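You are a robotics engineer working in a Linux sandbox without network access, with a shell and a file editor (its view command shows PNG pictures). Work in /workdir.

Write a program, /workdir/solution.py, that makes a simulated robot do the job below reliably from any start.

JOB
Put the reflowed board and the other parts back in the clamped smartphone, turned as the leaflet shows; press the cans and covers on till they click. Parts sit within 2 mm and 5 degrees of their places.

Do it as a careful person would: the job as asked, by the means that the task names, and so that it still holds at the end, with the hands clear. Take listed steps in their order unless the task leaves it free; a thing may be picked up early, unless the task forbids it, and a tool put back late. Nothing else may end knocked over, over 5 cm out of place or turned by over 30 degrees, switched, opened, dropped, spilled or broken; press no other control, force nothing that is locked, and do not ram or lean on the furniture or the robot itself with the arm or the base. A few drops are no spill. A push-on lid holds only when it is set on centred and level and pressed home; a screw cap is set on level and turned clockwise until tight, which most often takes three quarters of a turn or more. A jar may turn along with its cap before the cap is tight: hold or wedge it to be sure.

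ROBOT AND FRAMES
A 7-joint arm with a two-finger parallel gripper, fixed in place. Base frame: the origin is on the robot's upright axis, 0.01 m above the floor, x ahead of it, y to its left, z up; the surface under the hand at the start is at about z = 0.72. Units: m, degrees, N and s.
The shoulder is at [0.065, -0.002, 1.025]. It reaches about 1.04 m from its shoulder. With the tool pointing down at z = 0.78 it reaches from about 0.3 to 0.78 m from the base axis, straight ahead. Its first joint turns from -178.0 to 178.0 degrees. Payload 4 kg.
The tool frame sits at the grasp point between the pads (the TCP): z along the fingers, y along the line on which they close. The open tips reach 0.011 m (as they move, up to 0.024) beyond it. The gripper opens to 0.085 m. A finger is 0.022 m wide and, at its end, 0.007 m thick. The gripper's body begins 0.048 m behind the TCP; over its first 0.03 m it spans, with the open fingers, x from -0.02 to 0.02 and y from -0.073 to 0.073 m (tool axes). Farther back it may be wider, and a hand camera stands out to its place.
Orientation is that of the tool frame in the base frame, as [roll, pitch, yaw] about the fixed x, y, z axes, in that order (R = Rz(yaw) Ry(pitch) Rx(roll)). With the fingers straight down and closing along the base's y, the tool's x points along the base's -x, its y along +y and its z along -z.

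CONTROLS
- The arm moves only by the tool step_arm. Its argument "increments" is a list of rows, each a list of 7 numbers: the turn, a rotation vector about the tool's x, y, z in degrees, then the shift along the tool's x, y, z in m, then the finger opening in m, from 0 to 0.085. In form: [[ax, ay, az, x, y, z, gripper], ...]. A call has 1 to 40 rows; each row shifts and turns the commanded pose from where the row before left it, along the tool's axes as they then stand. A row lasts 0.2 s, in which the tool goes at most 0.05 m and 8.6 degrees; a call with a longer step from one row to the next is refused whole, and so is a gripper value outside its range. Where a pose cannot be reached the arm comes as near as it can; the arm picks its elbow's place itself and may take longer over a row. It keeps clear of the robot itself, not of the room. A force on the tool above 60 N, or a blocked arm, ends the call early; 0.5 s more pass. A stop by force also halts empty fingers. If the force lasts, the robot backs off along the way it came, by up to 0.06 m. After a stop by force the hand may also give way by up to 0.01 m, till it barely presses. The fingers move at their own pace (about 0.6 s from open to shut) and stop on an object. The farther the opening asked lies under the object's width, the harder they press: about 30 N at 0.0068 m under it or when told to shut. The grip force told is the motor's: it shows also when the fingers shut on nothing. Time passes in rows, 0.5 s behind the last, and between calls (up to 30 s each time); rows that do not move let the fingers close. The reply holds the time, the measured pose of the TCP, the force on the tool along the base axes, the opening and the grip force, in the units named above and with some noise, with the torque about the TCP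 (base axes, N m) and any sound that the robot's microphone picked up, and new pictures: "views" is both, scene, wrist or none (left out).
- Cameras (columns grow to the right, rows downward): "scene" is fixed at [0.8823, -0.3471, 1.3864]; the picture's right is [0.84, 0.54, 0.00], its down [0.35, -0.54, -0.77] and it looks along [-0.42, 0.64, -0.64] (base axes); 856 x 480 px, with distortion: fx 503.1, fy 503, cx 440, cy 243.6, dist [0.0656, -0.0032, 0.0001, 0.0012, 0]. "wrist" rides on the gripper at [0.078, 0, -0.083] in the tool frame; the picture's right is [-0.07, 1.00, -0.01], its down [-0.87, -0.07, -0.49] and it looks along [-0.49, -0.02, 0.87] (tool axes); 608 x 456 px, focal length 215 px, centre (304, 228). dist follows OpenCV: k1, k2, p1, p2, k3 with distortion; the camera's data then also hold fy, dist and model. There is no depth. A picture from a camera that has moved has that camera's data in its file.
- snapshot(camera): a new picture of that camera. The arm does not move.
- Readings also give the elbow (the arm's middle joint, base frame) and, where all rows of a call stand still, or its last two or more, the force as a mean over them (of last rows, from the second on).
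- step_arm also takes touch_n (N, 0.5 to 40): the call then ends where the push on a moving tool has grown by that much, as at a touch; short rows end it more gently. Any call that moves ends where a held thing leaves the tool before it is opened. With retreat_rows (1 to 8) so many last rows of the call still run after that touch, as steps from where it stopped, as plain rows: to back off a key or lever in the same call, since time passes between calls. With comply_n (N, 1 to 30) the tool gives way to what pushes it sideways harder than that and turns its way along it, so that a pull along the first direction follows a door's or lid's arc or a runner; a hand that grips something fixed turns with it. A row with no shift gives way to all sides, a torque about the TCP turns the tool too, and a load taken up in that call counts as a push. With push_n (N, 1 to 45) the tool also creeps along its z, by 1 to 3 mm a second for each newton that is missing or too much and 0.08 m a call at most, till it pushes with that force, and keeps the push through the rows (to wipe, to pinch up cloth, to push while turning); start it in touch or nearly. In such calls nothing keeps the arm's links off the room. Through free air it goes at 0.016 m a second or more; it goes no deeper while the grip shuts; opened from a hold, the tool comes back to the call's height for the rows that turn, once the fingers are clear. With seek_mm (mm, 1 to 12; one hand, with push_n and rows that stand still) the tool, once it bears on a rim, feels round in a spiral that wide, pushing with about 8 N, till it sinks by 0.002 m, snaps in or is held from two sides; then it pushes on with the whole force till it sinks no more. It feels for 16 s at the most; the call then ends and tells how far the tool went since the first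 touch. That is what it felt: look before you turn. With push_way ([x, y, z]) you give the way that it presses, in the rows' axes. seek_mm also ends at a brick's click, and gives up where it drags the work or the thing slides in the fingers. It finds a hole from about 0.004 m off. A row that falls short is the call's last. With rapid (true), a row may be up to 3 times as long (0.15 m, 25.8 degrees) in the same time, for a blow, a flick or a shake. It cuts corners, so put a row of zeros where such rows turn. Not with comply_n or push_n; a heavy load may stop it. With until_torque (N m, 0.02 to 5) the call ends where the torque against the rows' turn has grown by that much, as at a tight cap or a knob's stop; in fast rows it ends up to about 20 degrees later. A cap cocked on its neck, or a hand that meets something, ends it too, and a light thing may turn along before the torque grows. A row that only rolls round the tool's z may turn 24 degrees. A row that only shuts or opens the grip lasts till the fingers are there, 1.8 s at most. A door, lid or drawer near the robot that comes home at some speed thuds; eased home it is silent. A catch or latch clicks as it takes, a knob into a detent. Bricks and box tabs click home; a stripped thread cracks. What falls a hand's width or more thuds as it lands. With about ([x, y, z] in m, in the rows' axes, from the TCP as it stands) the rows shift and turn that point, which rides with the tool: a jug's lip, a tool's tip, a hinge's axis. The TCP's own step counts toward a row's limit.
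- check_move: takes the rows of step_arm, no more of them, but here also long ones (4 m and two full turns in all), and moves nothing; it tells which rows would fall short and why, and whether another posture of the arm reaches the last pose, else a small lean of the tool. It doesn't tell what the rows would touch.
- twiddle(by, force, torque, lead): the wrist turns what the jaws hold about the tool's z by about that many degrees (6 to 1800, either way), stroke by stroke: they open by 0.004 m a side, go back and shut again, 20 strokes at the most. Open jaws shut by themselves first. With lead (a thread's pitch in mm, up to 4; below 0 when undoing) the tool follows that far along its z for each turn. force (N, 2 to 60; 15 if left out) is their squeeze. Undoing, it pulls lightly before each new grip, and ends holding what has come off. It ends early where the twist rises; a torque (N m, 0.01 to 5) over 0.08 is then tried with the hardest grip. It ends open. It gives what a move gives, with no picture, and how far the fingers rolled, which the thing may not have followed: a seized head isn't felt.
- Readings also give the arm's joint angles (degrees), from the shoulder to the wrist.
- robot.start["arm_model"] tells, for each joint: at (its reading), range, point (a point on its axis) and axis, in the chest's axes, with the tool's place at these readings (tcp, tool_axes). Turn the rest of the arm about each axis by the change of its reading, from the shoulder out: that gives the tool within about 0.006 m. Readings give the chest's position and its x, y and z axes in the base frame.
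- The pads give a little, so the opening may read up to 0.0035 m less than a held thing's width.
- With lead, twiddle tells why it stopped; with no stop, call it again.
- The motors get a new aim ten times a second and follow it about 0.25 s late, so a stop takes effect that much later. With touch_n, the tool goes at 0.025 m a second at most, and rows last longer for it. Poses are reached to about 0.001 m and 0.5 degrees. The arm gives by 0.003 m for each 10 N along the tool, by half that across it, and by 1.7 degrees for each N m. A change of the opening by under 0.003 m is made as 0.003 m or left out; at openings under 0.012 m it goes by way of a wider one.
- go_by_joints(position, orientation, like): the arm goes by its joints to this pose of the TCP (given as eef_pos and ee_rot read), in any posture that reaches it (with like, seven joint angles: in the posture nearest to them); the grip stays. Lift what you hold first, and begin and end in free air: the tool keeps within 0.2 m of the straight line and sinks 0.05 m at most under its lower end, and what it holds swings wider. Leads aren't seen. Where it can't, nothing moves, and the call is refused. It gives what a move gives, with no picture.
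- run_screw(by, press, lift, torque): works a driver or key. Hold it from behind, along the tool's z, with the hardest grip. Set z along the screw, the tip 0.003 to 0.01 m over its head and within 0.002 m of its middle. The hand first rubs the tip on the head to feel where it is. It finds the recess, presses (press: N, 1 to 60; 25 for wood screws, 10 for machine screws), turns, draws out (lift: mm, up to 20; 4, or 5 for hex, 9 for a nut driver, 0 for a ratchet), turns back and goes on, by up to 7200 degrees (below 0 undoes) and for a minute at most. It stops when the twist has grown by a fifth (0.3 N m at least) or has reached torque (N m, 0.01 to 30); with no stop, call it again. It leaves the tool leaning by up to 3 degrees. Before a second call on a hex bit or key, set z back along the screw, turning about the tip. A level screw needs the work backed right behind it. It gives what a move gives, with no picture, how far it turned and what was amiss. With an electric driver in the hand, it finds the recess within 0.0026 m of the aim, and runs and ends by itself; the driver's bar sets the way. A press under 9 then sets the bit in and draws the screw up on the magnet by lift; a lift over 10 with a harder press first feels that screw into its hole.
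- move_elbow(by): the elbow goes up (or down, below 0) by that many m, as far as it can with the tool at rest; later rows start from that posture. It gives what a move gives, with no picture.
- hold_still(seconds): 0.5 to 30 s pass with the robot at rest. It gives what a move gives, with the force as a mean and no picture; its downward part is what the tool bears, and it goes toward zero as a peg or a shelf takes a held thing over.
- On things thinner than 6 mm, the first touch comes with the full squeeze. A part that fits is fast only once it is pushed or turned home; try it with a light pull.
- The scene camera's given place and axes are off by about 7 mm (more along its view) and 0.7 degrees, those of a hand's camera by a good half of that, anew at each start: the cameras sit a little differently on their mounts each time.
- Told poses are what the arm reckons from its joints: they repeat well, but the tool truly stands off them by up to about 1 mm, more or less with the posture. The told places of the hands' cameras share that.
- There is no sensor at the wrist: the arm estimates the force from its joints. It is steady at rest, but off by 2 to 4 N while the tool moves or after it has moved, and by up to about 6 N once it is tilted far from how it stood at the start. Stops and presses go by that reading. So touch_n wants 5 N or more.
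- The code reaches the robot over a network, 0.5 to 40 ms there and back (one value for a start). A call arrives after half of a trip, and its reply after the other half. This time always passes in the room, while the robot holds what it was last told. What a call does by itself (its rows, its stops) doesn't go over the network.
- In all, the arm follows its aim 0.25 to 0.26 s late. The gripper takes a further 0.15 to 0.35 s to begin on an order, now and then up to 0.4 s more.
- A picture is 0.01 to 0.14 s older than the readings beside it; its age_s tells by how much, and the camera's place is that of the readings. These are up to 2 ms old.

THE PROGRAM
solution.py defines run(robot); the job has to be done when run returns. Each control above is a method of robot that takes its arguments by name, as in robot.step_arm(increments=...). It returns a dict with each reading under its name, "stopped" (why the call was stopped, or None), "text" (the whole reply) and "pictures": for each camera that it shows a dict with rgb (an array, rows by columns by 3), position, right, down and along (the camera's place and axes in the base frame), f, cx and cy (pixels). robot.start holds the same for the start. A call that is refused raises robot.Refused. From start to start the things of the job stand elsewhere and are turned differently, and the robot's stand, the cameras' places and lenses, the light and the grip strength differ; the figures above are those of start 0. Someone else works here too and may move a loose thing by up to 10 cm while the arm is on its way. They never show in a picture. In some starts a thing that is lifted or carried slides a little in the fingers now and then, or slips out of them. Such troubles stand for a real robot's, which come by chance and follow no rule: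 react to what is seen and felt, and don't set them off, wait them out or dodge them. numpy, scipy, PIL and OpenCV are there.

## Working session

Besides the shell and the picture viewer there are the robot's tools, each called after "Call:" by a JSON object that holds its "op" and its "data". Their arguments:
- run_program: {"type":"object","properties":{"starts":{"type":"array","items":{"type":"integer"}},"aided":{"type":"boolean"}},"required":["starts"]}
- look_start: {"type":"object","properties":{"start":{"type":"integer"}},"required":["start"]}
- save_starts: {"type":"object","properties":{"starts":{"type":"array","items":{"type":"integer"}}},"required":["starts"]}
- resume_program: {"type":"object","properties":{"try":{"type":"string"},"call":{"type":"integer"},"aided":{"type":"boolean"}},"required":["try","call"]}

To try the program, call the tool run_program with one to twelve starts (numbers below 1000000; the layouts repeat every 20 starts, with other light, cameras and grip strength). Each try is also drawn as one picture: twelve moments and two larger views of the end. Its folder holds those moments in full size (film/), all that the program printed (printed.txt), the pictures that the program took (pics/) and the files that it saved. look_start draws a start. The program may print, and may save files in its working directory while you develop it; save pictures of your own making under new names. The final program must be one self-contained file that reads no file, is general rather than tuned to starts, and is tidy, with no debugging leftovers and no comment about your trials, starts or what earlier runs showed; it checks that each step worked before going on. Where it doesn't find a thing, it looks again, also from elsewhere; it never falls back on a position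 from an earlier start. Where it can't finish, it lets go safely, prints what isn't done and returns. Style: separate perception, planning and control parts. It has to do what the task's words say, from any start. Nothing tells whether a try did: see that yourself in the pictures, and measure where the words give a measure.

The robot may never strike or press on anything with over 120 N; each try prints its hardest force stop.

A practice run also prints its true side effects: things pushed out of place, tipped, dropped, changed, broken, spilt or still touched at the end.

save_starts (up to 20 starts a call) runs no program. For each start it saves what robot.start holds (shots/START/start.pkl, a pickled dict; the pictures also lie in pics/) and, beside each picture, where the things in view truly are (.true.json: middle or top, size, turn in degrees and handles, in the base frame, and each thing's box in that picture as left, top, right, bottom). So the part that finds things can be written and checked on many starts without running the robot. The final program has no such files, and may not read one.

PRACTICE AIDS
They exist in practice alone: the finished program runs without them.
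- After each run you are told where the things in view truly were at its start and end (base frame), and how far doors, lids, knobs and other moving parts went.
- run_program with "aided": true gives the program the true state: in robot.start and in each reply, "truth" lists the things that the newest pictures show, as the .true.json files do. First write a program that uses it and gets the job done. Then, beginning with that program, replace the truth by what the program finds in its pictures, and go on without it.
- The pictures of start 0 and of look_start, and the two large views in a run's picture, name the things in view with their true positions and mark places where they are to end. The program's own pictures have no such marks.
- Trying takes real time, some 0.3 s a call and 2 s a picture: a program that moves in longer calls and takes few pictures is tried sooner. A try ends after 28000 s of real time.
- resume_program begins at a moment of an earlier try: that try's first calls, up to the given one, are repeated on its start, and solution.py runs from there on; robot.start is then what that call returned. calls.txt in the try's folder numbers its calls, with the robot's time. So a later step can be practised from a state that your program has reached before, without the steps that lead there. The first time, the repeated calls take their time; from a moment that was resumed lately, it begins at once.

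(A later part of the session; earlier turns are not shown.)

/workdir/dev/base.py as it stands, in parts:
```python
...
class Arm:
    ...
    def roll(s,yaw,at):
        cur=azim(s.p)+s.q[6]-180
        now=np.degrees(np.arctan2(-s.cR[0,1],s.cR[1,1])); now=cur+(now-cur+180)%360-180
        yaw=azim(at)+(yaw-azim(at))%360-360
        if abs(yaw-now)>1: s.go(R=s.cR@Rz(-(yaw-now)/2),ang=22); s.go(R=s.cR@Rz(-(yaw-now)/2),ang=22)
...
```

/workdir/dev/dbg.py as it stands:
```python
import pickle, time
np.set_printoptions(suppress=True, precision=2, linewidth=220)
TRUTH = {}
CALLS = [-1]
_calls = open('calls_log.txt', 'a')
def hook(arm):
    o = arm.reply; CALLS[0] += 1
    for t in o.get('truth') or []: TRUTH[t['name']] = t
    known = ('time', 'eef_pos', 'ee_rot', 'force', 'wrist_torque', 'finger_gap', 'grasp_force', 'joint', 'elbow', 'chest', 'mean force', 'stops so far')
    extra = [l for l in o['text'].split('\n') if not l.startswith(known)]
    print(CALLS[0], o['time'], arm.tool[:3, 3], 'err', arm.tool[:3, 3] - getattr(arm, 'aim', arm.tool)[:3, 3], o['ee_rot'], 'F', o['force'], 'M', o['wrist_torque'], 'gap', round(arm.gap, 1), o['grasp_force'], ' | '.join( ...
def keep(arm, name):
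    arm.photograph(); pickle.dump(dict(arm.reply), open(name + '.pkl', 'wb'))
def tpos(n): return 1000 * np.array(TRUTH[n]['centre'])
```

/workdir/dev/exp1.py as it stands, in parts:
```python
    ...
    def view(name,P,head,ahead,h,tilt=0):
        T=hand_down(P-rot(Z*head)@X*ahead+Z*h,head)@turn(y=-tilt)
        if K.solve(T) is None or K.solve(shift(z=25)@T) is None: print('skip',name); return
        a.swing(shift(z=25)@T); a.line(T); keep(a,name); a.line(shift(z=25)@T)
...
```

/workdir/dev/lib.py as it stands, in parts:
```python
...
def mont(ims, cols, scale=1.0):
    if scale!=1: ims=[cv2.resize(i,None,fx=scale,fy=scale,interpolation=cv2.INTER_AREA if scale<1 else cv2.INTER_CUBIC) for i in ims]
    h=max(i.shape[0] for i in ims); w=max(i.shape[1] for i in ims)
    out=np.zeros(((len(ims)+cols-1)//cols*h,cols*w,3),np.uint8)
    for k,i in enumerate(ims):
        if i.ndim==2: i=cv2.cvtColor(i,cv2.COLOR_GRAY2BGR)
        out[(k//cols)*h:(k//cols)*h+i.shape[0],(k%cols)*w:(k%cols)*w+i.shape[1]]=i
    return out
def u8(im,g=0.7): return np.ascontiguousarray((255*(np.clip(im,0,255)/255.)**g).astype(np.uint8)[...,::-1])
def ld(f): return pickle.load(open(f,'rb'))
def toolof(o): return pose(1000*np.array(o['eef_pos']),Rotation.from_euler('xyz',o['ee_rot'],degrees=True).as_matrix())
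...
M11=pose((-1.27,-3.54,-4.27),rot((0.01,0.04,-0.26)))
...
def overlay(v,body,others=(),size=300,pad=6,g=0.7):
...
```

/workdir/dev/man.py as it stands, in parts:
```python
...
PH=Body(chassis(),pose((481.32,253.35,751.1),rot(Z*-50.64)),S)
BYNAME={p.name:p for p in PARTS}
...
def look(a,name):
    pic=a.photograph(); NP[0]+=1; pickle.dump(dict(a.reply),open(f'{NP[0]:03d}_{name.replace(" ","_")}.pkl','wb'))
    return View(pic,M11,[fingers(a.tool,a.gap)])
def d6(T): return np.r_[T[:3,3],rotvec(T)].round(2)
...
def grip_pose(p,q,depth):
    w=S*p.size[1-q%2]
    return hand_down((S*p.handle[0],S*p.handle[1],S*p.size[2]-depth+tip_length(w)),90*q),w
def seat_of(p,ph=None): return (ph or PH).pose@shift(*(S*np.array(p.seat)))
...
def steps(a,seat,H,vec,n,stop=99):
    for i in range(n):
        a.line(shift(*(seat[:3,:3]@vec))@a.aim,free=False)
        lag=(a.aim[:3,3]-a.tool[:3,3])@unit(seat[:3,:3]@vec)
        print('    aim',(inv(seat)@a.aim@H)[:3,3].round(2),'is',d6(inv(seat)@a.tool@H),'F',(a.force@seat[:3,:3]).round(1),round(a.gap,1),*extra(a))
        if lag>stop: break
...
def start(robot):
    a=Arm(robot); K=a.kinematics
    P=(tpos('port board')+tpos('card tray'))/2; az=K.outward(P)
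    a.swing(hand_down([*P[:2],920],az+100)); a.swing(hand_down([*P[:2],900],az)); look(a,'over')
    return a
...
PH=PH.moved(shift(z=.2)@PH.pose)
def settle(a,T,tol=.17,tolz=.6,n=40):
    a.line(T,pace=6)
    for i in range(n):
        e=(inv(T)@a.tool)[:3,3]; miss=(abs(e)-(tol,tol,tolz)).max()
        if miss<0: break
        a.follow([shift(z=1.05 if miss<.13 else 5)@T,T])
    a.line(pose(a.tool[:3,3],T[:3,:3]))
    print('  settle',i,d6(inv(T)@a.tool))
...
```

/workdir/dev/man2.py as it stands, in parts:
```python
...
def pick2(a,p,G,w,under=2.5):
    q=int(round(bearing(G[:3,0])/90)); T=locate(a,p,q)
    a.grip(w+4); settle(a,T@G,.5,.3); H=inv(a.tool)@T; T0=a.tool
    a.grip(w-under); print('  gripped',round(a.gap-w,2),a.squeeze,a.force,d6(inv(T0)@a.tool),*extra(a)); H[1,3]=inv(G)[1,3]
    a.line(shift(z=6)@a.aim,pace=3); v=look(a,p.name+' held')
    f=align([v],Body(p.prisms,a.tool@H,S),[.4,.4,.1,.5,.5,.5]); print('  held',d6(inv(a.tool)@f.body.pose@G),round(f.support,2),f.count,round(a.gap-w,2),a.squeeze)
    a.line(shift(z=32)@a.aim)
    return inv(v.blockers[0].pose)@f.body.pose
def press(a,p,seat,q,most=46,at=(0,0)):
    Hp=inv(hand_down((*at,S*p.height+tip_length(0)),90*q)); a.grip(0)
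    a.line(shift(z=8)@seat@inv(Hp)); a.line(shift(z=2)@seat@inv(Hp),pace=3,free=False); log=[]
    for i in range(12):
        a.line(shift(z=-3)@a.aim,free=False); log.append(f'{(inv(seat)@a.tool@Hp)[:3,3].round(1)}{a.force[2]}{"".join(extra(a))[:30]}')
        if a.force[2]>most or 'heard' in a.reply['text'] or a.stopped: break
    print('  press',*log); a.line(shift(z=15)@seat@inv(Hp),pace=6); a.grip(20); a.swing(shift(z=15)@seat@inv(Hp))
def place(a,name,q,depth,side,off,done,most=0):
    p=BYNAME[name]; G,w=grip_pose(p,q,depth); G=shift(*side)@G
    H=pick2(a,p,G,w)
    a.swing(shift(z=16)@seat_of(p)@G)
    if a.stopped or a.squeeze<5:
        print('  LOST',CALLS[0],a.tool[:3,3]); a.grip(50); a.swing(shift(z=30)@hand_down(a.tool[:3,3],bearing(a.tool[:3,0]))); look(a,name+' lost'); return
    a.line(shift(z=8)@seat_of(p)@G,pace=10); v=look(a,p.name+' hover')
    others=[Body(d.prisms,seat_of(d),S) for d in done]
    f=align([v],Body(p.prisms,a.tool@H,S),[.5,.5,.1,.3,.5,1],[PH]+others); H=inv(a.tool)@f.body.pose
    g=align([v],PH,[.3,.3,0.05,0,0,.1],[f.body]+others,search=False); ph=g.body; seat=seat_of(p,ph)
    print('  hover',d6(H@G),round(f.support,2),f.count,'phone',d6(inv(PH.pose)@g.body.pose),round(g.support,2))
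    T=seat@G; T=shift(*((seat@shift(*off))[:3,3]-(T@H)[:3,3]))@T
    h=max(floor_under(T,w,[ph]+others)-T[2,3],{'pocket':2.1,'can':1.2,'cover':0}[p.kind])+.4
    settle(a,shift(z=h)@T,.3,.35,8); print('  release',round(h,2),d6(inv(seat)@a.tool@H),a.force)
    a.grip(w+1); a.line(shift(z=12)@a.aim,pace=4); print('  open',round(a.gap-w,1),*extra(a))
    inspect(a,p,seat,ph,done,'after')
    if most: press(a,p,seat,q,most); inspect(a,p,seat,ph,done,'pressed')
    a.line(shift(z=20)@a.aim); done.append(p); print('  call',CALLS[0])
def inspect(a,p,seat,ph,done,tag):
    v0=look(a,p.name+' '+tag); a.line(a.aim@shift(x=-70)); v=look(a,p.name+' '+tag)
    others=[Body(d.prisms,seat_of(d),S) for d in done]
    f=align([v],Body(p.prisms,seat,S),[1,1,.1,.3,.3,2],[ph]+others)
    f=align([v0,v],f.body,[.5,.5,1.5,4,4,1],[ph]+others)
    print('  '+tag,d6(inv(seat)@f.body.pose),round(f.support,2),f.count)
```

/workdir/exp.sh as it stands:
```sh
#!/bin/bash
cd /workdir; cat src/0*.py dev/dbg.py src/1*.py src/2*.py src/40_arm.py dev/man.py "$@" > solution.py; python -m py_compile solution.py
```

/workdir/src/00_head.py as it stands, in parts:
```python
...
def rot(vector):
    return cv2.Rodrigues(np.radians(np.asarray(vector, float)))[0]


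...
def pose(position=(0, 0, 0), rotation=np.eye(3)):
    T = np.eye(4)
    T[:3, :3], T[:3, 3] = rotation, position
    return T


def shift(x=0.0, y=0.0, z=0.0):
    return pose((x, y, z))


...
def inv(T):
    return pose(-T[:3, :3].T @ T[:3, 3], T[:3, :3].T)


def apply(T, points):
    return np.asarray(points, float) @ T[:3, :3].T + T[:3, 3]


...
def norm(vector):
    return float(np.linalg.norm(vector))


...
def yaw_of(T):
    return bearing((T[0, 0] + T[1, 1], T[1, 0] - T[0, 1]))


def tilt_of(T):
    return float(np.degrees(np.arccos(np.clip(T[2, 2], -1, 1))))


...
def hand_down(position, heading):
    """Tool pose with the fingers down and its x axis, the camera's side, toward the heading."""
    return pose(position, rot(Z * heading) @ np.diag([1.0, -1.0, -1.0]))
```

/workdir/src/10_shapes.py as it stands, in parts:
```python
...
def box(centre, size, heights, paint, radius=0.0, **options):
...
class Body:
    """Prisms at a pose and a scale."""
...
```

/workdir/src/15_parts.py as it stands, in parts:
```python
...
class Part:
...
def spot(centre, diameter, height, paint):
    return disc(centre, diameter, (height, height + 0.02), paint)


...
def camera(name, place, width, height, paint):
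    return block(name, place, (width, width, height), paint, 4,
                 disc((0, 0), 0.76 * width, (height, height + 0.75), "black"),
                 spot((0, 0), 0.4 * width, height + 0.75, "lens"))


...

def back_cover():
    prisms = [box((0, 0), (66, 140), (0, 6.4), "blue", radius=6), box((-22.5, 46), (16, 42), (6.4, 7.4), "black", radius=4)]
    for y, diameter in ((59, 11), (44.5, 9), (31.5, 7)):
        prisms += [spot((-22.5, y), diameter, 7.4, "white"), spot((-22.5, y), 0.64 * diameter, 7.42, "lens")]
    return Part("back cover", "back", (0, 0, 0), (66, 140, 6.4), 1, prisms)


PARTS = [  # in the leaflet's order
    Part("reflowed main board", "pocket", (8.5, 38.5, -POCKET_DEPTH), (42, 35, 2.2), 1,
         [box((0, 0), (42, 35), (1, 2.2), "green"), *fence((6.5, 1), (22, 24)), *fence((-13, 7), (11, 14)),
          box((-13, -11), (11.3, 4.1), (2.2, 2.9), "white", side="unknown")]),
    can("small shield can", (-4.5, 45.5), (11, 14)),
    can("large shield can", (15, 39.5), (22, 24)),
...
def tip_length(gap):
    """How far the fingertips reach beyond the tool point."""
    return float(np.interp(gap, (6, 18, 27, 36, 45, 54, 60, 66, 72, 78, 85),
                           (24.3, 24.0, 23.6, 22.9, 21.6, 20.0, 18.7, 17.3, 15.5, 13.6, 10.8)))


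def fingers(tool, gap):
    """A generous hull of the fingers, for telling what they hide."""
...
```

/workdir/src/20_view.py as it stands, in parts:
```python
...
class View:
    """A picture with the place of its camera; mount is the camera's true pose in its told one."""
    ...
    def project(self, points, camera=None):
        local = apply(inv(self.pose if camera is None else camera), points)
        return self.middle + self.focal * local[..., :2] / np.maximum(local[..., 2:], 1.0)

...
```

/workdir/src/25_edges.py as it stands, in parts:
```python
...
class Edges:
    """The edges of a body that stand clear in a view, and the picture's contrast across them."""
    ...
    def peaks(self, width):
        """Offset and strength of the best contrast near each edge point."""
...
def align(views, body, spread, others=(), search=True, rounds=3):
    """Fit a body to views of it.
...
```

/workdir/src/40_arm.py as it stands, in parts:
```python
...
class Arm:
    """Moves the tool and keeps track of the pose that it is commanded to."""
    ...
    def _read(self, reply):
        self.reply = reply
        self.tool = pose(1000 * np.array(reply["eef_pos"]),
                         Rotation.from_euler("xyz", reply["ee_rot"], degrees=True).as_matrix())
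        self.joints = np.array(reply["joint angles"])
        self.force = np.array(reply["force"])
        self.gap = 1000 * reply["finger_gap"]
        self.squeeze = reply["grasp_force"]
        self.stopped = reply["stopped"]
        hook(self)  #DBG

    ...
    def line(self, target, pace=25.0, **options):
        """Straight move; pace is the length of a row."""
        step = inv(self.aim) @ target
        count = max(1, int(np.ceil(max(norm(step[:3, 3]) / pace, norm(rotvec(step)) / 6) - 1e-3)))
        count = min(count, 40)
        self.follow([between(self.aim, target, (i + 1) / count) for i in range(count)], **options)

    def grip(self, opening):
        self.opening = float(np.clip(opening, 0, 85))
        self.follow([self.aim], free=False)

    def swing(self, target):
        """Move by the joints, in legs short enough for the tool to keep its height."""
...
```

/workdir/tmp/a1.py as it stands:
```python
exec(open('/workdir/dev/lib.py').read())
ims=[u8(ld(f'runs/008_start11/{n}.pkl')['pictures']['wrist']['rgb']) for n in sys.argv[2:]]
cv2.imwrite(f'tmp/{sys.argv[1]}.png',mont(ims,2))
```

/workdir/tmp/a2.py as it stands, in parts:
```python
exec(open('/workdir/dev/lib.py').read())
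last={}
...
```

View /workdir/tmp/bc8v.png

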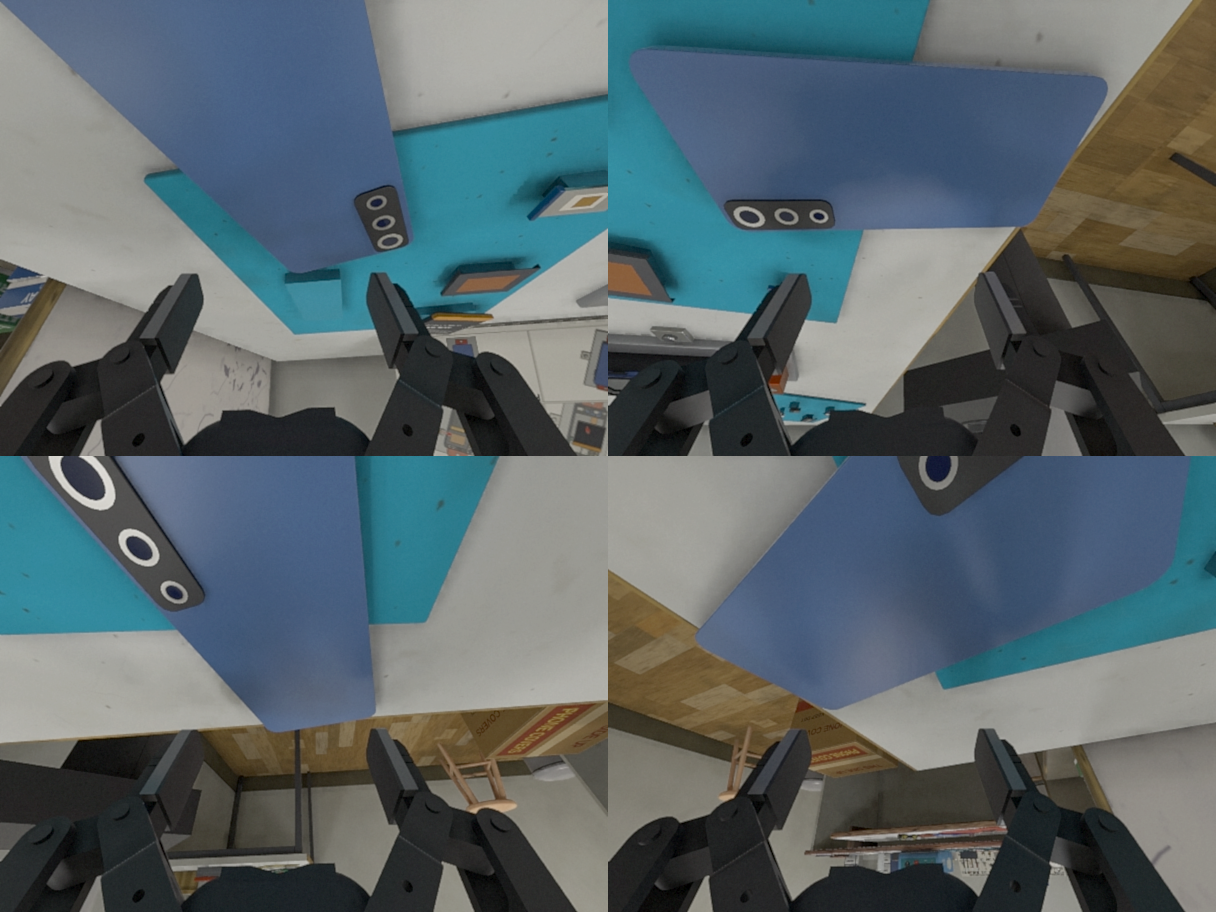

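```bash
cd /workdir && cat > dev/edgefit.py <<'E'
# edge-based shape fit: make(params)->prisms
def edgefit(views,make,P,T,S,spread=(1,1,1,1,1,1),rounds=8,others=()):
    keys=list(P); x=np.array([P[k] for k in keys],float); x0=x.copy(); dv=np.zeros((len(views),3))
    def dist(prisms,T,e,own,pix,d):
        out=np.zeros(len(pix))
        for (i,h) in set(map(tuple,own)):
            m=(own==(i,h)).all(1); q=prisms[i]; poly=e.view.project(apply(T,S*np.insert(q.outline,2,(q.high,q.low)[h],1))+d)
            A=poly; B=np.roll(poly,-1,0); t=np.clip(((pix[m,None]-A)*(B-A)).sum(2)/((B-A)**2).sum(1),0,1); D=pix[m,None]-A-t[...,None]*(B-A)
            j=np.linalg.norm(D,axis=2).argmin(1); out[m]=(D[np.arange(len(j)),j]*e.across[m]).sum(1)
        return out
    for width in np.geomspace(4,.8,rounds):
        prisms=make(**dict(zip(keys,x))); data=[]
        for v in views:
            e=Edges(v,Body(prisms,T,S),others,8)
            if not len(e.points): data.append(None); continue
            off,st=e.peaks(width); own=[]
            for p in e.points:
                own.append(min(((abs(p[2]-(q.high,q.low)[h])+abs((q.normals[2:]@p-q.offsets[2:]).max()),i,h) for i,q in enumerate(prisms) for h in (0,1)))[1:])
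            data.append((e,np.array(own),e.pixels+off[:,None]*e.across,st))
        def res(u):
            pr=make(**dict(zip(keys,u[:len(x)]))); d=u[len(x):len(x)+6]*spread; TT=T@pose(d[:3],rot(d[3:])); dd=u[len(x)+6:].reshape(-1,3)
            return np.concatenate([D[3]*dist(pr,TT,*D[:3],k) for D,k in zip(data,dd) if D]+[(u[:len(x)]-x0)*.1,dd.ravel()*1.5])
        r=least_squares(res,np.r_[x,np.zeros(6),dv.ravel()],loss='cauchy',f_scale=.2*width,diff_step=None,max_nfev=8)
        x=r.x[:len(x)]; d=r.x[len(x):len(x)+6]*spread; T=T@pose(d[:3],rot(d[3:])); dv=r.x[len(x)+6:].reshape(-1,3)
    print({k:round(float(v),2) for k,v in zip(keys,x)},T[:3,3],yaw_of(T),tilt_of(T),'med',np.median(abs(r.fun)))
    return Body(make(**dict(zip(keys,x))),T,S)
E
cat > tmp/bf.py <<'E'
exec(open('/workdir/dev/lib.py').read()); exec(open('/workdir/dev/edgefit.py').read())
views=[]
for f in sorted(glob.glob('runs/008_start11/back_cover_*.pkl')):
    o=ld(f); views.append(View(o['pictures']['wrist'],M11,[fingers(toolof(o),o['finger_gap']*1000)]))
def make(L,H,R,ix,iy,iw,il,ir,ih,x,y1,y2,y3,d1,d2,d3,k):
    prisms = [box((0, 0), (66, L), (6.4-H, 6.4), "blue", radius=R,side="unknown"), box((0, 0), (66, L), (6.4-H, 6.4-H/2), "blue", radius=R), box((ix, iy), (iw, il), (6.4, 6.4+ih), "black", radius=ir)]
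    for y, diameter in ((y1, d1), (y2, d2), (y3, d3)):
        prisms += [spot((x, y), diameter, 6.4+ih, "white"), spot((x, y), k * diameter, 6.42+ih, "lens")]
    return prisms
P=dict(L=140,H=6.4,R=6,ix=-22.5,iy=46,iw=16,il=42,ir=4,ih=1,x=-22.5,y1=59,y2=44.5,y3=31.5,d1=11,d2=9,d3=7,k=.64)
b=Body(make(**P),pose((539,-63,726.2),rot(Z*-40)),1.058)
for sp in ([1,1,1,3,3,1],[1,1,1,1,1,1]):
    f=align(views,b,sp); b=f.body; print(f.support,b.pose[:3,3],tilt_of(b.pose))
b=edgefit(views,make,P,b.pose,1.058)
cv2.imwrite('tmp/bf1.png',mont([overlay(v,b,size=400) for v in views],3))
E
OMP_NUM_THREADS=1 python tmp/bf.py
```

```text
0.6153846153846154 [538.8  -62.66 725.23] 4.064733987401765
0.6135135135135135 [538.79 -62.66 725.23] 4.070811066947852
{'L': 140.36, 'H': 6.53, 'R': 7.06, 'ix': -22.56, 'iy': 46.48, 'iw': 15.69, 'il': 41.1, 'ir': 4.03, 'ih': 1.73, 'x': -22.61, 'y1': 59.37, 'y2': 44.86, 'y3': 31.84, 'd1': 11.35, 'd2': 9.19, 'd3': 7.46, 'k': 0.64} [538.74 -62.8  724.55] -39.56397869638818 3.797316831466847 med 0.08511623432388347
```

```bash
cd /workdir && python - <<'E'
import re
s=open('src/15_parts.py').read()
a=s.index('def back_cover'); b=s.index('PARTS = [')
s=s[:a]+'''def back_cover():
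    prisms = [box((0, 0), (66, 140), (0, 6.5), "blue", radius=7), box((-22.5, 46.1), (15.7, 41), (6.5, 7.9), "black", radius=4)]
    for y, diameter in ((59, 11.2), (44.5, 9.1), (31.5, 7.4)):
        prisms += [spot((-22.5, y), diameter, 7.9, "white"), spot((-22.5, y), 0.64 * diameter, 7.92, "lens")]
    return Part("back cover", "back", (0, 0, -1.5), (66, 140, 6.5), 1, prisms)


'''+s[b:]
open('src/15_parts.py','w').write(s)
s=open('dev/man2.py').read()
s=s.replace("a.grip(w+1); a.line","a.grip(w+2.5); a.line").replace("S*p.height+tip_length(0)","S*(6.5 if p.kind=='back' else p.height)+tip_length(0)")
s+='''
def settle(a,T,tol=.17,tolz=.6,n=40):
    a.line(T,pace=6); a.line(pose(a.tool[:3,3],T[:3,:3])); print('  settle',d6(inv(T)@a.tool))
'''
open('dev/man2.py','w').write(s)
E
cat > dev/exp10.py <<'E'
def run(robot):
    a=Arm(robot); a.line(shift(z=40)@a.aim); a.grip(60); robot.start=a.reply
    a=start(robot); done=[p for p in PARTS[:12] if p.name not in('wide camera','main camera')]
    p=BYNAME['main camera']; G,w=grip_pose(p,1,1.2); seat=seat_of(p)
    a.swing(shift(z=20)@seat@G); a.grip(w+7); T=shift(z=1.6)@seat@shift(y=6)@G; T=seat@shift(y=6,z=-1.5)@G; settle(a,T); a.grip(w+.5); print('squared',a.gap-w,a.squeeze,a.force); a.grip(w+4); a.line(shift(z=12)@a.aim); inspect(a,p,seat,PH,done,'after'); a.line(shift(z=25)@a.aim)
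    done.append(p)
    for name,q,depth,side,off,most in (('phone battery',3,5,(0,0),(1,1),0),
        ('lower cover',0,4.5,(0,0),(0,0),46),('board cover',0,4.5,(0,0),(0,0),46)):
        place(a,name,q,depth,side,off,done,most)
    p=BYNAME['card tray']; w=17.5*S; G=hand_down((13.9*S+7,0,2.1*S-5+tip_length(w)),0)
    H=pick2(a,p,G,w); seat=seat_of(p); T=seat@shift(x=26*S+3)@G
    a.swing(shift(z=20)@T); a.line(shift(z=1)@T); v=look(a,'tray hover')
    f=align([v],Body(p.prisms,a.tool@H,S),[.2,.5,1,.3,1,1],[PH]); H=inv(a.tool)@f.body.pose; print('  hover',d6(H@G),round(f.support,2),f.count,'call',CALLS[0])
    T=seat@shift(x=26*S+3)@inv(H); settle(a,T); steps(a,seat,H,-1.5*X,16,1.2); look(a,'tray in')
E
./exp.sh dev/man2.py dev/exp10.py
```

```text
(no output)
```

Call:
{"op": "resume_program", "data": {"try": "016_start11", "call": 400, "aided": true}}

```text
start 11: the program crashed; ended at 451 s after 2 calls; force stops 0; side effects: none; picture: runs/017_start11/film.png
truly, at the start (base frame, m): reflowed main board middle [0.411, 0.389, 0.736], turned -78.0 degrees; main camera middle [0.352, 0.358, 0.738], turned -100.0 degrees; wide camera middle [0.34, 0.41, 0.737], turned -42.0 degrees; macro camera middle [0.267, 0.453, 0.737], turned 95.0 degrees; earpiece middle [0.256, 0.501, 0.736], turned -69.0 degrees; coin motor middle [0.324, 0.463, 0.736], turned 122.0 degrees; audio jack middle [0.28, 0.398, 0.737], turned 9.0 degrees; loudspeaker middle [0.289, 0.345, 0.737], turned -62.0 degrees; port board middle [0.224, 0.336, 0.737], turned 100.0 degrees; phone battery middle [0.665, 0.164, 0.737], turned 105.0 degrees; card tray middle [0.507, 0.054, 0.735], turned -58.0 degrees; large shield can middle [0.392, 0.452, 0.734], turned 106.0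 degrees; small shield can middle [0.377, 0.516, 0.734], turned 17.0 degrees; board cover middle [0.579, 0.103, 0.734], turned 124.0 degrees; lower cover middle [0.201, 0.424, 0.734], turned -74.0 degrees; back cover middle [0.539, -0.063, 0.73], turned -40.0 degrees
truly, at the end (base frame, m): reflowed main board middle [0.518, 0.272, 0.751], turned -51.0 degrees; main camera middle [0.513, 0.313, 0.754], turned -140.0 degrees; wide camera middle [0.223, 0.36, 0.729], turned 44.0 degrees; macro camera middle [0.493, 0.293, 0.752], turned 39.0 degrees; selfie camera middle [0.533, 0.295, 0.751], turned -141.0 degrees; earpiece middle [0.544, 0.282, 0.751], turned -51.0 degrees; coin motor middle [0.439, 0.209, 0.751], turned 7.0 degrees; audio jack middle [0.416, 0.236, 0.751], turned -51.0 degrees; loudspeaker middle [0.449, 0.197, 0.751], turned -51.0 degrees; port board middle [0.428, 0.223, 0.751], turned -51.0 degrees; phone battery middle [0.665, 0.164, 0.737], turned 105.0 degrees; card tray middle [0.507, 0.054, 0.735], turned -58.0 degrees; large shield can middle [0.524, 0.268, 0.753], turned -51.0 degrees; small shield can middle [0.515, 0.288, 0.753], turned -51.0 degrees; board cover middle [0.579, 0.103, 0.734], turned 124.0 degrees; lower cover middle [0.201, 0.421, 0.734], turned -74.0 degrees
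Traceback (most recent call last):
  File "solution.py", line 769, in run
    a=start(robot); done=[p for p in PARTS[:12] if p.name not in('wide camera','main camera')]
  File "solution.py", line 685, in start
    a=Arm(robot); K=a.kinematics
  File "solution.py", line 551, in __init__
    self.kinematics = Kinematics(robot.start)
                      ~~~~~~~~~~^^^^^^^^^^^^^
  File "solution.py", line 491, in __init__
    model = start["arm_model"]
            ~~~~~^^^^^^^^^^^^^
KeyError: 'arm_model'
```

```bash
cd /workdir && sed -i 's/robot.start=a.reply/robot.start={**robot.start,**a.reply}/' dev/exp10.py && ./exp.sh dev/man2.py dev/exp10.py
```

```text
(no output)
```

Call:
{"op": "resume_program", "data": {"try": "016_start11", "call": 400, "aided": true}}

```text
start 11: the program crashed; ended at 490 s after 28 calls; force stops 0; side effects: ph battery is still touched; picture: runs/018_start11/film.png
truly, at the start (base frame, m): reflowed main board middle [0.411, 0.389, 0.736], turned -78.0 degrees; main camera middle [0.352, 0.358, 0.738], turned -100.0 degrees; wide camera middle [0.34, 0.41, 0.737], turned -42.0 degrees; macro camera middle [0.267, 0.453, 0.737], turned 95.0 degrees; earpiece middle [0.256, 0.501, 0.736], turned -69.0 degrees; coin motor middle [0.324, 0.463, 0.736], turned 122.0 degrees; audio jack middle [0.28, 0.398, 0.737], turned 9.0 degrees; loudspeaker middle [0.289, 0.345, 0.737], turned -62.0 degrees; port board middle [0.224, 0.336, 0.737], turned 100.0 degrees; phone battery middle [0.665, 0.164, 0.737], turned 105.0 degrees; card tray middle [0.507, 0.054, 0.735], turned -58.0 degrees; large shield can middle [0.392, 0.452, 0.734], turned 106.0 degrees; small shield can middle [0.377, 0.516, 0.734], turned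 17.0 degrees; board cover middle [0.579, 0.103, 0.734], turned 124.0 degrees; lower cover middle [0.201, 0.424, 0.734], turned -74.0 degrees; back cover middle [0.539, -0.063, 0.73], turned -40.0 degrees
truly, at the end (base frame, m): reflowed main board middle [0.519, 0.272, 0.751], turned -51.0 degrees; main camera middle [0.515, 0.311, 0.753], turned -141.0 degrees; wide camera middle [0.223, 0.36, 0.729], turned 44.0 degrees; selfie camera middle [0.533, 0.295, 0.751], turned -141.0 degrees; earpiece middle [0.544, 0.282, 0.751], turned -51.0 degrees; audio jack middle [0.416, 0.236, 0.751], turned -51.0 degrees; loudspeaker middle [0.449, 0.197, 0.751], turned -51.0 degrees; port board middle [0.428, 0.223, 0.751], turned -51.0 degrees; phone battery middle [0.665, 0.164, 0.775], turned 105.0 degrees; card tray middle [0.507, 0.054, 0.735], turned -58.0 degrees; large shield can middle [0.524, 0.267, 0.753], turned -51.0 degrees; small shield can middle [0.516, 0.287, 0.753], turned -51.0 degrees; board cover middle [0.579, 0.103, 0.734], turned 124.0 degrees; lower cover middle [0.201, 0.421, 0.734], turned -74.0 degrees; back cover middle [0.539, -0.063, 0.73], turned -40.0 degrees; blue parts board middle [0.629, 0.063, 0.728], turned -55.0 degrees
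  settle [-0.01  0.44  0.   -0.    0.   -0.04]
squared 0.24599999999999866 0.0 [-0.6  1.6  0.4]
  after [ 0.55 -0.24 -0.76  0.4   0.32 -0.45] 0.82 243
phone battery at [664.92 163.48 734.07   0.1    0.11 105.37] 0.8821548821548821 297
  settle [ 0.3   0.01  0.07 -0.   -0.1  -0.06]
  gripped -0.15 17.7 [-0.9  0.   0.9] [ 0.38  0.11 -0.4  -0.2  -0.    0.1 ]
  held [0.23 0.45 0.01 0.32 0.72 0.26] 0.84 126 -0.15 18.0
Traceback (most recent call last):
  File "solution.py", line 775, in run
    place(a,name,q,depth,side,off,done,most)
    ~~~~~^^^^^^^^^^^^^^^^^^^^^^^^^^^^^^^^^^^
  File "solution.py", line 743, in place
    a.swing(shift(z=16)@seat_of(p)@G)
    ~~~~~~~^^^^^^^^^^^^^^^^^^^^^^^^^^
  File "solution.py", line 603, in swing
    raise Trouble("a pose is out of reach")
<run_path>.Trouble: a pose is out of reach
```

```bash
cd /workdir && sed -i "s/('phone battery',3,/('phone battery',0,/" dev/exp10.py && ./exp.sh dev/man2.py dev/exp10.py
```

```text
(no output)
```

Call:
{"op": "resume_program", "data": {"try": "016_start11", "call": 400, "aided": true}}

```text
start 11: the program ran to its end; ended at 629 s after 149 calls; force stops 0; side effects: ph sim is still touched; picture: runs/019_start11/film.png
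truly, at the start (base frame, m): reflowed main board middle [0.411, 0.389, 0.736], turned -78.0 degrees; main camera middle [0.352, 0.358, 0.738], turned -100.0 degrees; wide camera middle [0.34, 0.41, 0.737], turned -42.0 degrees; macro camera middle [0.267, 0.453, 0.737], turned 95.0 degrees; earpiece middle [0.256, 0.501, 0.736], turned -69.0 degrees; coin motor middle [0.324, 0.463, 0.736], turned 122.0 degrees; audio jack middle [0.28, 0.398, 0.737], turned 9.0 degrees; loudspeaker middle [0.289, 0.345, 0.737], turned -62.0 degrees; port board middle [0.224, 0.336, 0.737], turned 100.0 degrees; phone battery middle [0.665, 0.164, 0.737], turned 105.0 degrees; card tray middle [0.507, 0.054, 0.735], turned -58.0 degrees; large shield can middle [0.392, 0.452, 0.734], turned 106.0 degrees; small shield can middle [0.377, 0.516, 0.734], turned 17.0 degrees; board cover middle [0.579, 0.103, 0.734], turned 124.0 degrees; lower cover middle [0.201, 0.424, 0.734], turned -74.0 degrees; back cover middle [0.539, -0.063, 0.73], turned -40.0 degrees
truly, at the end (base frame, m): main camera middle [0.515, 0.311, 0.753], turned -141.0 degrees; wide camera middle [0.223, 0.36, 0.729], turned 44.0 degrees; macro camera middle [0.493, 0.293, 0.752], turned 39.0 degrees; audio jack middle [0.416, 0.236, 0.751], turned -51.0 degrees; loudspeaker middle [0.449, 0.197, 0.751], turned -51.0 degrees; phone battery middle [0.47, 0.244, 0.752], turned -51.0 degrees; card tray middle [0.529, 0.255, 0.748], turned -51.0 degrees; board cover middle [0.519, 0.272, 0.753], turned 127.0 degrees; lower cover middle [0.432, 0.218, 0.753], turned 130.0 degrees; back cover middle [0.539, -0.063, 0.73], turned -40.0 degrees; blue parts board middle [0.629, 0.063, 0.728], turned -55.0 degrees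; leaflet middle [0.711, 0.399, 0.851], turned -53.0 degrees; blue parts board middle [0.294, 0.427, 0.728], turned -76.0 degrees
18 -0.1  -0.2  -0.08]
  gripped -0.2 17.7 [-0.4  1.7  0.8] [-0.   0.  -0.2  0.   0.   0. ]
  held [ 0.72  0.09  0.16 -0.02  0.24  0.05] 0.86 143 -0.2 17.2
  hover [ 0.62 -0.04  0.11 -0.01 -0.11  0.11] 0.91 102 phone [-0.67 -0.07  0.01  0.    0.   -0.05] 0.5
  settle [ 0.13  0.31 -0.14  0.3  -0.   -0.19]
  release 4.38 [ 0.13 -0.2   4.52  0.29  0.11  0.08] [-0.9  0.5  1.2]
  open 3.0
  after [ 0.67 -0.01  1.43  1.    1.04 -2.58] 0.94 187
  press [0.2 0.1 0.6]5.1 [0.2 0.6 0.5]8.3 [0.1 0.8 0.3]13.4 [0.1 0.8 0.1]18.2 [0.2 1.  0.2]23.6 [-0.1  0.4 -0.7]28.2heard: snap
  pressed [ 0.72  0.05  0.34  0.71  0.69 -2.46] 1.0 145
  call 116
card tray at [506.28  55.07 734.22   0.23   0.36 -58.14] 0.6818181818181818 308
  settle [-0.24  0.13 -0.15 -0.1   0.2   0.04]
  gripped 0.38 17.4 [-0.4  0.8  0.7] [ 0.05 -0.08 -0.1   0.    0.    0.  ]
  held [ 0.09 -0.1   0.39  0.01 -1.07  0.  ] 0.85 144 0.38 17.5
  hover [ 0.18 -0.17  0.04  0.   -1.01  0.3 ] 0.9 144 call 131
  settle [ 0.35 -0.31 -0.09  0.21  0.09 -0.14]
    aim [29.49  0.36 -0.16] is [29.32  0.1  -0.38  0.21 -0.19  0.14] F [-1.   1.   0.7] 18.9
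    aim [27.99  0.36 -0.18] is [27.69  0.01 -0.18  0.21 -0.19  0.14] F [-1.4  0.6  0.5] 18.9
    aim [26.49  0.35 -0.21] is [26.18  0.22 -0.38  0.21 -0.19  0.14] F [-1.2  0.3  0.7] 18.9
    aim [24.99  0.34 -0.24] is [24.62  0.21  0.12  0.21 -0.19  0.14] F [-0.8  0.8  0.3] 18.9
    aim [23.49  0.33 -0.26] is [23.4   0.3  -0.08  0.21 -0.19  0.14] F [-1.4  0.4  1.2] 18.9
    aim [21.99  0.32 -0.29] is [21.67  0.13 -0.04  0.21 -0.09  0.14] F [-0.8  0.1  0.9] 18.9
    aim [20.49  0.32 -0.32] is [20.21  0.2   0.02  0.21 -0.19  0.14] F [-0.6  0.8  1.6] 18.9
    aim [18.99  0.31 -0.34] is [18.94  0.07 -0.08  0.21 -0.19  0.14] F [-2.   1.   1.1] 18.9
    aim [17.49  0.3  -0.37] is [17.33 -0.16 -0.28  0.21 -0.19  0.14] F [-1.8  0.6  0.2] 18.9
    aim [15.99  0.29 -0.4 ] is [15.63  0.17 -0.34  0.21 -0.09  0.14] F [-2.1  0.7  1.4] 18.9
    aim [14.49  0.28 -0.42] is [15.14  0.44  0.02  0.11 -0.19  0.14] F [-1.1 -0.8  1.4] 18.9
    aim [12.99  0.28 -0.45] is [13.09  0.35 -0.18  0.21 -0.19  0.14] F [-0.6 -0.6 -0.9] 18.9
    aim [11.49  0.27 -0.47] is [11.45  0.4  -0.28  0.21 -0.19  0.14] F [ 0.  -0.3 -0.5] 18.9
    aim [ 9.99  0.26 -0.5 ] is [ 9.7   0.15 -0.48  0.21 -0.19  0.14] F [-0.8  0.1 -0.1] 18.9
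    aim [ 8.49  0.25 -0.53] is [ 8.28  0.16 -0.28  0.21 -0.19  0.14] F [-0.7  0.1 -0.5] 18.9
    aim [ 6.99  0.25 -0.55] is [ 7.17 -0.1  -0.18  0.21 -0.19  0.14] F [-0.9  0.2  0.1] 18.9
```

```bash
cd /workdir && grep -v "settle\|gripped\|open\|  held" runs/019_start11/printed.txt | sed -n 3,16p | cut -c1-330 | sed 's/  */ /g'; ls runs/019_start11/*.pkl | xargs -n1 basename | tr '\n' ' '; cat > tmp/w.py <<'E'
exec(open('/workdir/dev/lib.py').read())
ims=[u8(ld(glob.glob(f'runs/{sys.argv[2]}*/{int(n):03d}_*.pkl')[0])['pictures']['wrist']['rgb'])[:400] for n in sys.argv[3:]]
cv2.imwrite(f'tmp/{sys.argv[1]}.png',mont(ims,2))
E
```

```text
phone battery at [665.2 163.74 733.94 0.28 0.16 105.39] 0.9306569343065694 274
 hover [-0.19 0.67 0.38 0.63 2.39 0.52] 0.81 107 phone [ 0.07 0.15 -0.02 0. 0. 0.01] 0.36
 release 3.12 [ 1.09 0.34 3.22 0.63 -2.39 -0.39] [-0.7 0.3 0.2]
 after [-0.27 -0.31 1.21 -2.85 -0.78 -0.23] 0.97 168
 call 40
lower cover at [201.27 421.01 731.65 0.17 -0.12 106.54] 0.9622641509433962 265
 hover [ 0.16 -0.04 0.28 -0.02 0.21 0.06] 0.92 61 phone [ 0.3 -0.16 -0.01 0. 0. 0.01] 0.37
 release 4.21 [-0.16 -0.07 4.68 -0.12 -0.21 0.07] [0. 1.1 0.2]
 after [-0.15 0.08 1.25 2.22 0.68 0.66] 0.95 123
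 press [0.1 0.3 0.7]3.9 [0.2 0.7 0.5]10.3 [0.1 0.9 0.4]14.5 [0.2 1. 0.2]20.6 [0.1 1.1 0. ]27.3 [ 0.1 0.4 -1. ]32.2heard: snap
 pressed [-0.14 0.07 0.42 -0.74 0.85 0.51] 0.97 118
 call 78
board cover at [578.76 103.01 732.33 0.16 0.22 -56.24] 0.9553571428571429 336
 hover [ 0.62 -0.04 0.11 -0.01 -0.11 0.11] 0.91 102 phone [-0.67 -0.07 0.01 0. 0. -0.05] 0.5
001_over.pkl 002_main_camera_after.pkl 003_main_camera_after.pkl 004_phone_battery_a.pkl 005_phone_battery_b.pkl 006_phone_battery_held.pkl 007_phone_battery_hover.pkl 008_phone_battery_after.pkl 009_phone_battery_after.pkl 010_lower_cover_a.pkl 011_lower_cover_b.pkl 012_lower_cover_held.pkl 013_lower_cover_hover.pkl 014_lower_cover_after.pkl 015_lower_cover_after.pkl 016_lower_cover_pressed.pkl 017_lower_cover_pressed.pkl 018_board_cover_a.pkl 019_board_cover_b.pkl 020_board_cover_held.pkl 021_board_cover_hover.pkl 022_board_cover_after.pkl 023_board_cover_after.pkl 024_board_cover_pressed.pkl 025_board_cover_pressed.pkl 026_card_tray_a.pkl 027_card_tray_b.pkl 028_card_tray_held.pkl 029_tray_hover.pkl 030_tray_in.pkl 
```

```bash
cd /workdir && python tmp/w.py w19a 019 9 17 25 29
```

```text
(no output)
```

View /workdir/tmp/w19a.png

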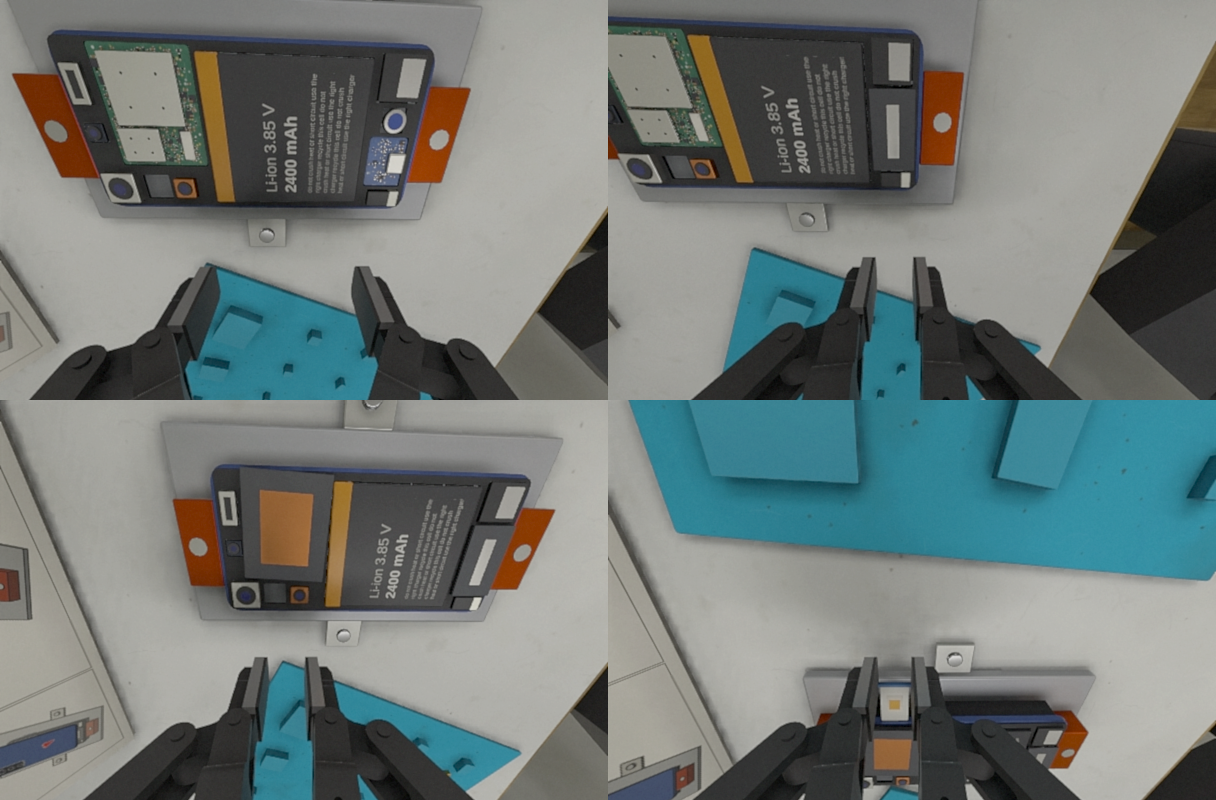

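```bash
cd /workdir && tail -1 runs/019_start11/calls.txt | cut -c1-100; cat > dev/exp11.py <<'E'
def run(robot):
    a=Arm(robot); p=BYNAME['card tray']; seat=seat_of(p); w=17.5*S; done=[q for q in PARTS[:16] if q.name!='wide camera']
    a.grip(w+3); a.line(a.aim@shift(x=12)); a.grip(0)
    Hp=inv(hand_down((14.8*S+11,0,-4+tip_length(0)),0)); a.swing(seat@shift(x=14)@inv(Hp)); look(a,'tray free')
    a.line(seat@shift(x=6)@inv(Hp),pace=3); steps(a,seat,Hp,-1.5*X,14,4); a.line(seat@shift(x=14)@inv(Hp),pace=4); a.grip(40)
    a.line(shift(z=15)@a.aim); v1=look(a,'tray home'); a.line(a.aim@shift(x=-50)); v2=look(a,'tray home')
    f=align([v1,v2],Body(p.prisms,seat,S),[1,.3,.3,0,0,0],[PH]); print('tray',d6(inv(seat)@f.body.pose),f.support,f.count)
    a.line(shift(z=40)@a.aim)
    p=BYNAME['back cover']; T=pose((538.74,-62.8,724.55),rot(Z*-39.6)); G,w=grip_pose(p,1,5); vs=[]
    for dx,dz in ((-55,60),(0,40)):
        a.swing(shift(z=dz)@T@G@shift(x=dx)); a.grip(w+7); vs.append(look(a,'back'))
    f=align(vs,Body(p.prisms,T,S),[1,1,1,3,3,1]); T=f.body.pose; print('back',T[:3,3],tilt_of(T),f.support,f.count)
    a.line(T@shift(z=12)@G); settle(a,T@G); H=inv(a.tool)@T; a.grip(w-4); print('  gripped',round(a.gap-w,2),a.squeeze,a.force)
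    a.line(shift(z=60)@a.aim,pace=10); seat=seat_of(p); a.swing(shift(z=25)@seat@G); a.line(shift(z=12)@seat@G); v=look(a,'back hover')
    f=align([v],Body(p.prisms,a.tool@H,S),[.5,.5,.5,.5,1,1]); H=inv(a.tool)@f.body.pose; print('  hover',d6(H@G),f.support,f.count,'call',CALLS[0])
    settle(a,shift(z=6)@seat@inv(H)); steps(a,seat,H,-1.1*Z,10,2); look(a,'back down')
    a.grip(w+4); a.line(shift(z=25)@a.aim,pace=5); inspect(a,p,seat,PH,[],'after'); press(a,p,seat,1,46); inspect(a,p,seat,PH,[],'pressed')
    for at in ((0,-50),(8,50)): press(a,p,seat,1,36,at)
    a.line(shift(z=60)@a.aim)
E
./exp.sh dev/man2.py dev/exp11.py
```

```text
549 628.5 s step_arm
```

Call:
{"op": "resume_program", "data": {"try": "019_start11", "call": 549, "aided": true}}

```text
start 11: the program ran to its end; ended at 720 s after 93 calls; force stops 0; side effects: none; picture: runs/020_start11/film.png
truly, at the start (base frame, m): reflowed main board middle [0.411, 0.389, 0.736], turned -78.0 degrees; main camera middle [0.352, 0.358, 0.738], turned -100.0 degrees; wide camera middle [0.34, 0.41, 0.737], turned -42.0 degrees; macro camera middle [0.267, 0.453, 0.737], turned 95.0 degrees; earpiece middle [0.256, 0.501, 0.736], turned -69.0 degrees; coin motor middle [0.324, 0.463, 0.736], turned 122.0 degrees; audio jack middle [0.28, 0.398, 0.737], turned 9.0 degrees; loudspeaker middle [0.289, 0.345, 0.737], turned -62.0 degrees; port board middle [0.224, 0.336, 0.737], turned 100.0 degrees; phone battery middle [0.665, 0.164, 0.737], turned 105.0 degrees; card tray middle [0.507, 0.054, 0.735], turned -58.0 degrees; large shield can middle [0.392, 0.452, 0.734], turned 106.0 degrees; small shield can middle [0.377, 0.516, 0.734], turned 17.0 degrees; board cover middle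 [0.579, 0.103, 0.734], turned 124.0 degrees; lower cover middle [0.201, 0.424, 0.734], turned -74.0 degrees; back cover middle [0.539, -0.063, 0.73], turned -40.0 degrees
truly, at the end (base frame, m): wide camera middle [0.223, 0.36, 0.729], turned 44.0 degrees; back cover middle [0.482, 0.254, 0.754], turned -51.0 degrees; leaflet middle [0.711, 0.399, 0.851], turned -53.0 degrees; blue parts board middle [0.629, 0.063, 0.728], turned -55.0 degrees; blue parts board middle [0.294, 0.427, 0.728], turned -76.0 degrees
    aim [ 4.5  0.  -0. ] is [ 4.32 -0.04 -0.21 -0.   -0.3  -0.06] F [-0.5  0.4  1. ] 0.0
    aim [ 3.  0. -0.] is [ 2.77 -0.19 -0.41 -0.   -0.3  -0.06] F [0.2 1.3 0.7] 0.0
    aim [ 1.5  0.  -0. ] is [ 1.15 -0.28 -0.11 -0.   -0.3  -0.06] F [-0.8  0.9  0.5] 0.0
    aim [ 0.  0. -0.] is [ 0.29 -0.22 -0.11 -0.   -0.3  -0.06] F [-0.5  1.7  0.7] 0.0
    aim [-1.5  0.  -0. ] is [ 0.3   0.1   0.05  0.1  -0.4  -0.06] F [1.6 2.4 0.7] 0.0
    aim [-3.  0. -0.] is [ 0.31  0.06  0.05  0.1  -0.6  -0.16] F [3.2 2.4 0.7] 0.0
    aim [-4.5  0.  -0. ] is [ 0.2   0.1   0.01  0.1  -0.7  -0.26] F [4.7 2.7 0.6] 0.0
tray [ 0.51 -0.16 -0.56  0.    0.    0.  ] 0.9111111111111111 90
back [538.85 -62.64 725.09] 3.8453102797198673 0.884310618066561 631
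  settle [ 0.32 -0.46  0.2  -0.04  0.16 -0.09]
  gripped 0.07 19.0 [-1.5  2.3  0.4]
  hover [-0.39  0.5   0.37  0.32 -0.5  -0.04] 0.8856088560885609 271 call 34
  settle [-0.03  0.35  0.11  0.12  0.1   0.03]
    aim [0.51 0.12 4.94] is [ 0.23  0.07  4.79  0.1   0.12 -0.02] F [-1.9  0.8  0.1] 69.7
    aim [0.52 0.13 3.84] is [ 0.45  0.02  3.49  0.1   0.12 -0.02] F [-1.8 -0.3  0.8] 69.7
    aim [0.52 0.14 2.74] is [ 0.37  0.08  2.39  0.1   0.12 -0.02] F [-2.4 -0.1  1.6] 69.7
    aim [0.53 0.15 1.64] is [ 0.26 -0.22  1.29  0.1   0.12 -0.02] F [-2.4  0.3  0.6] 69.7
    aim [0.53 0.16 0.54] is [ 0.31  0.    0.79  0.1   0.12 -0.12] F [-2.2  0.5  0.1] 69.9
    aim [ 0.54  0.17 -0.56] is [ 0.25  0.32  0.59  0.2   0.22 -0.12] F [-2.5  0.5  2.3] 69.9
    aim [ 0.55  0.18 -1.66] is [ 0.2   0.43  0.39  0.1   0.32 -0.02] F [-2.4  0.   4.5] 69.9
  after [ 0.18  0.25  0.83  1.15 -1.41 -0.54] 0.84 474
  press [-0.   0.4  0. ]2.5 [-0.   0.8 -0.2]8.6 [ 0.   0.8 -0.4]14.0 [ 0.   0.8 -0.5]17.8 [ 0.3  0.5 -1.2]22.6heard: snap
  pressed [ 0.07  0.09 -0.86  0.1  -0.19 -0.26] 0.87 445
  press [ 0.1 -0.6 -1. ]0.3 [-0.2 -0.5 -1.2]6.5 [-0.1 -0.5 -1.3]13.1 [-0.1 -0.5 -1.4]19.6 [-0.1 -0.5 -1.4]23.7 [-0.1 -0.5 -1.4]29.8 [-0.1 -0.5 -1.4]36.0 [-0.1 -0.5 -1.6]42.4
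  press [-0.3 -0.1 -1.3]1.5 [-0.3 -0.  -1.6]6.1 [-0.3 -0.  -1.7]11.2 [-0.3 -0.  -1.8]14.9 [-0.3 -0.  -1.9]20.2 [-0.3 -0.  -1.9]25.4 [-0.3  0.4 -1.9]30.6 [-0.2  0.4 -1.9]35.8 [-0.3  0.3 -2. ]41.1
```

```bash
cd /workdir
ls runs/020_start11/film runs/020_start11/*.pkl | tr '\n' ' '; python tmp/w.py w20a 020 2 3 6 11
```

```text
runs/020_start11/001_tray_free.pkl runs/020_start11/002_tray_home.pkl runs/020_start11/003_tray_home.pkl runs/020_start11/004_back.pkl runs/020_start11/005_back.pkl runs/020_start11/006_back_hover.pkl runs/020_start11/007_back_down.pkl runs/020_start11/008_back_cover_after.pkl runs/020_start11/009_back_cover_after.pkl runs/020_start11/010_back_cover_pressed.pkl runs/020_start11/011_back_cover_pressed.pkl  runs/020_start11/film: 00_447s.png 01_472s.png 02_504s.png 03_504s.png 04_537s.png 05_566s.png 06_596s.png 07_628s.png 08_662s.png 09_662s.png 10_697s.png 11_720s.png 
```

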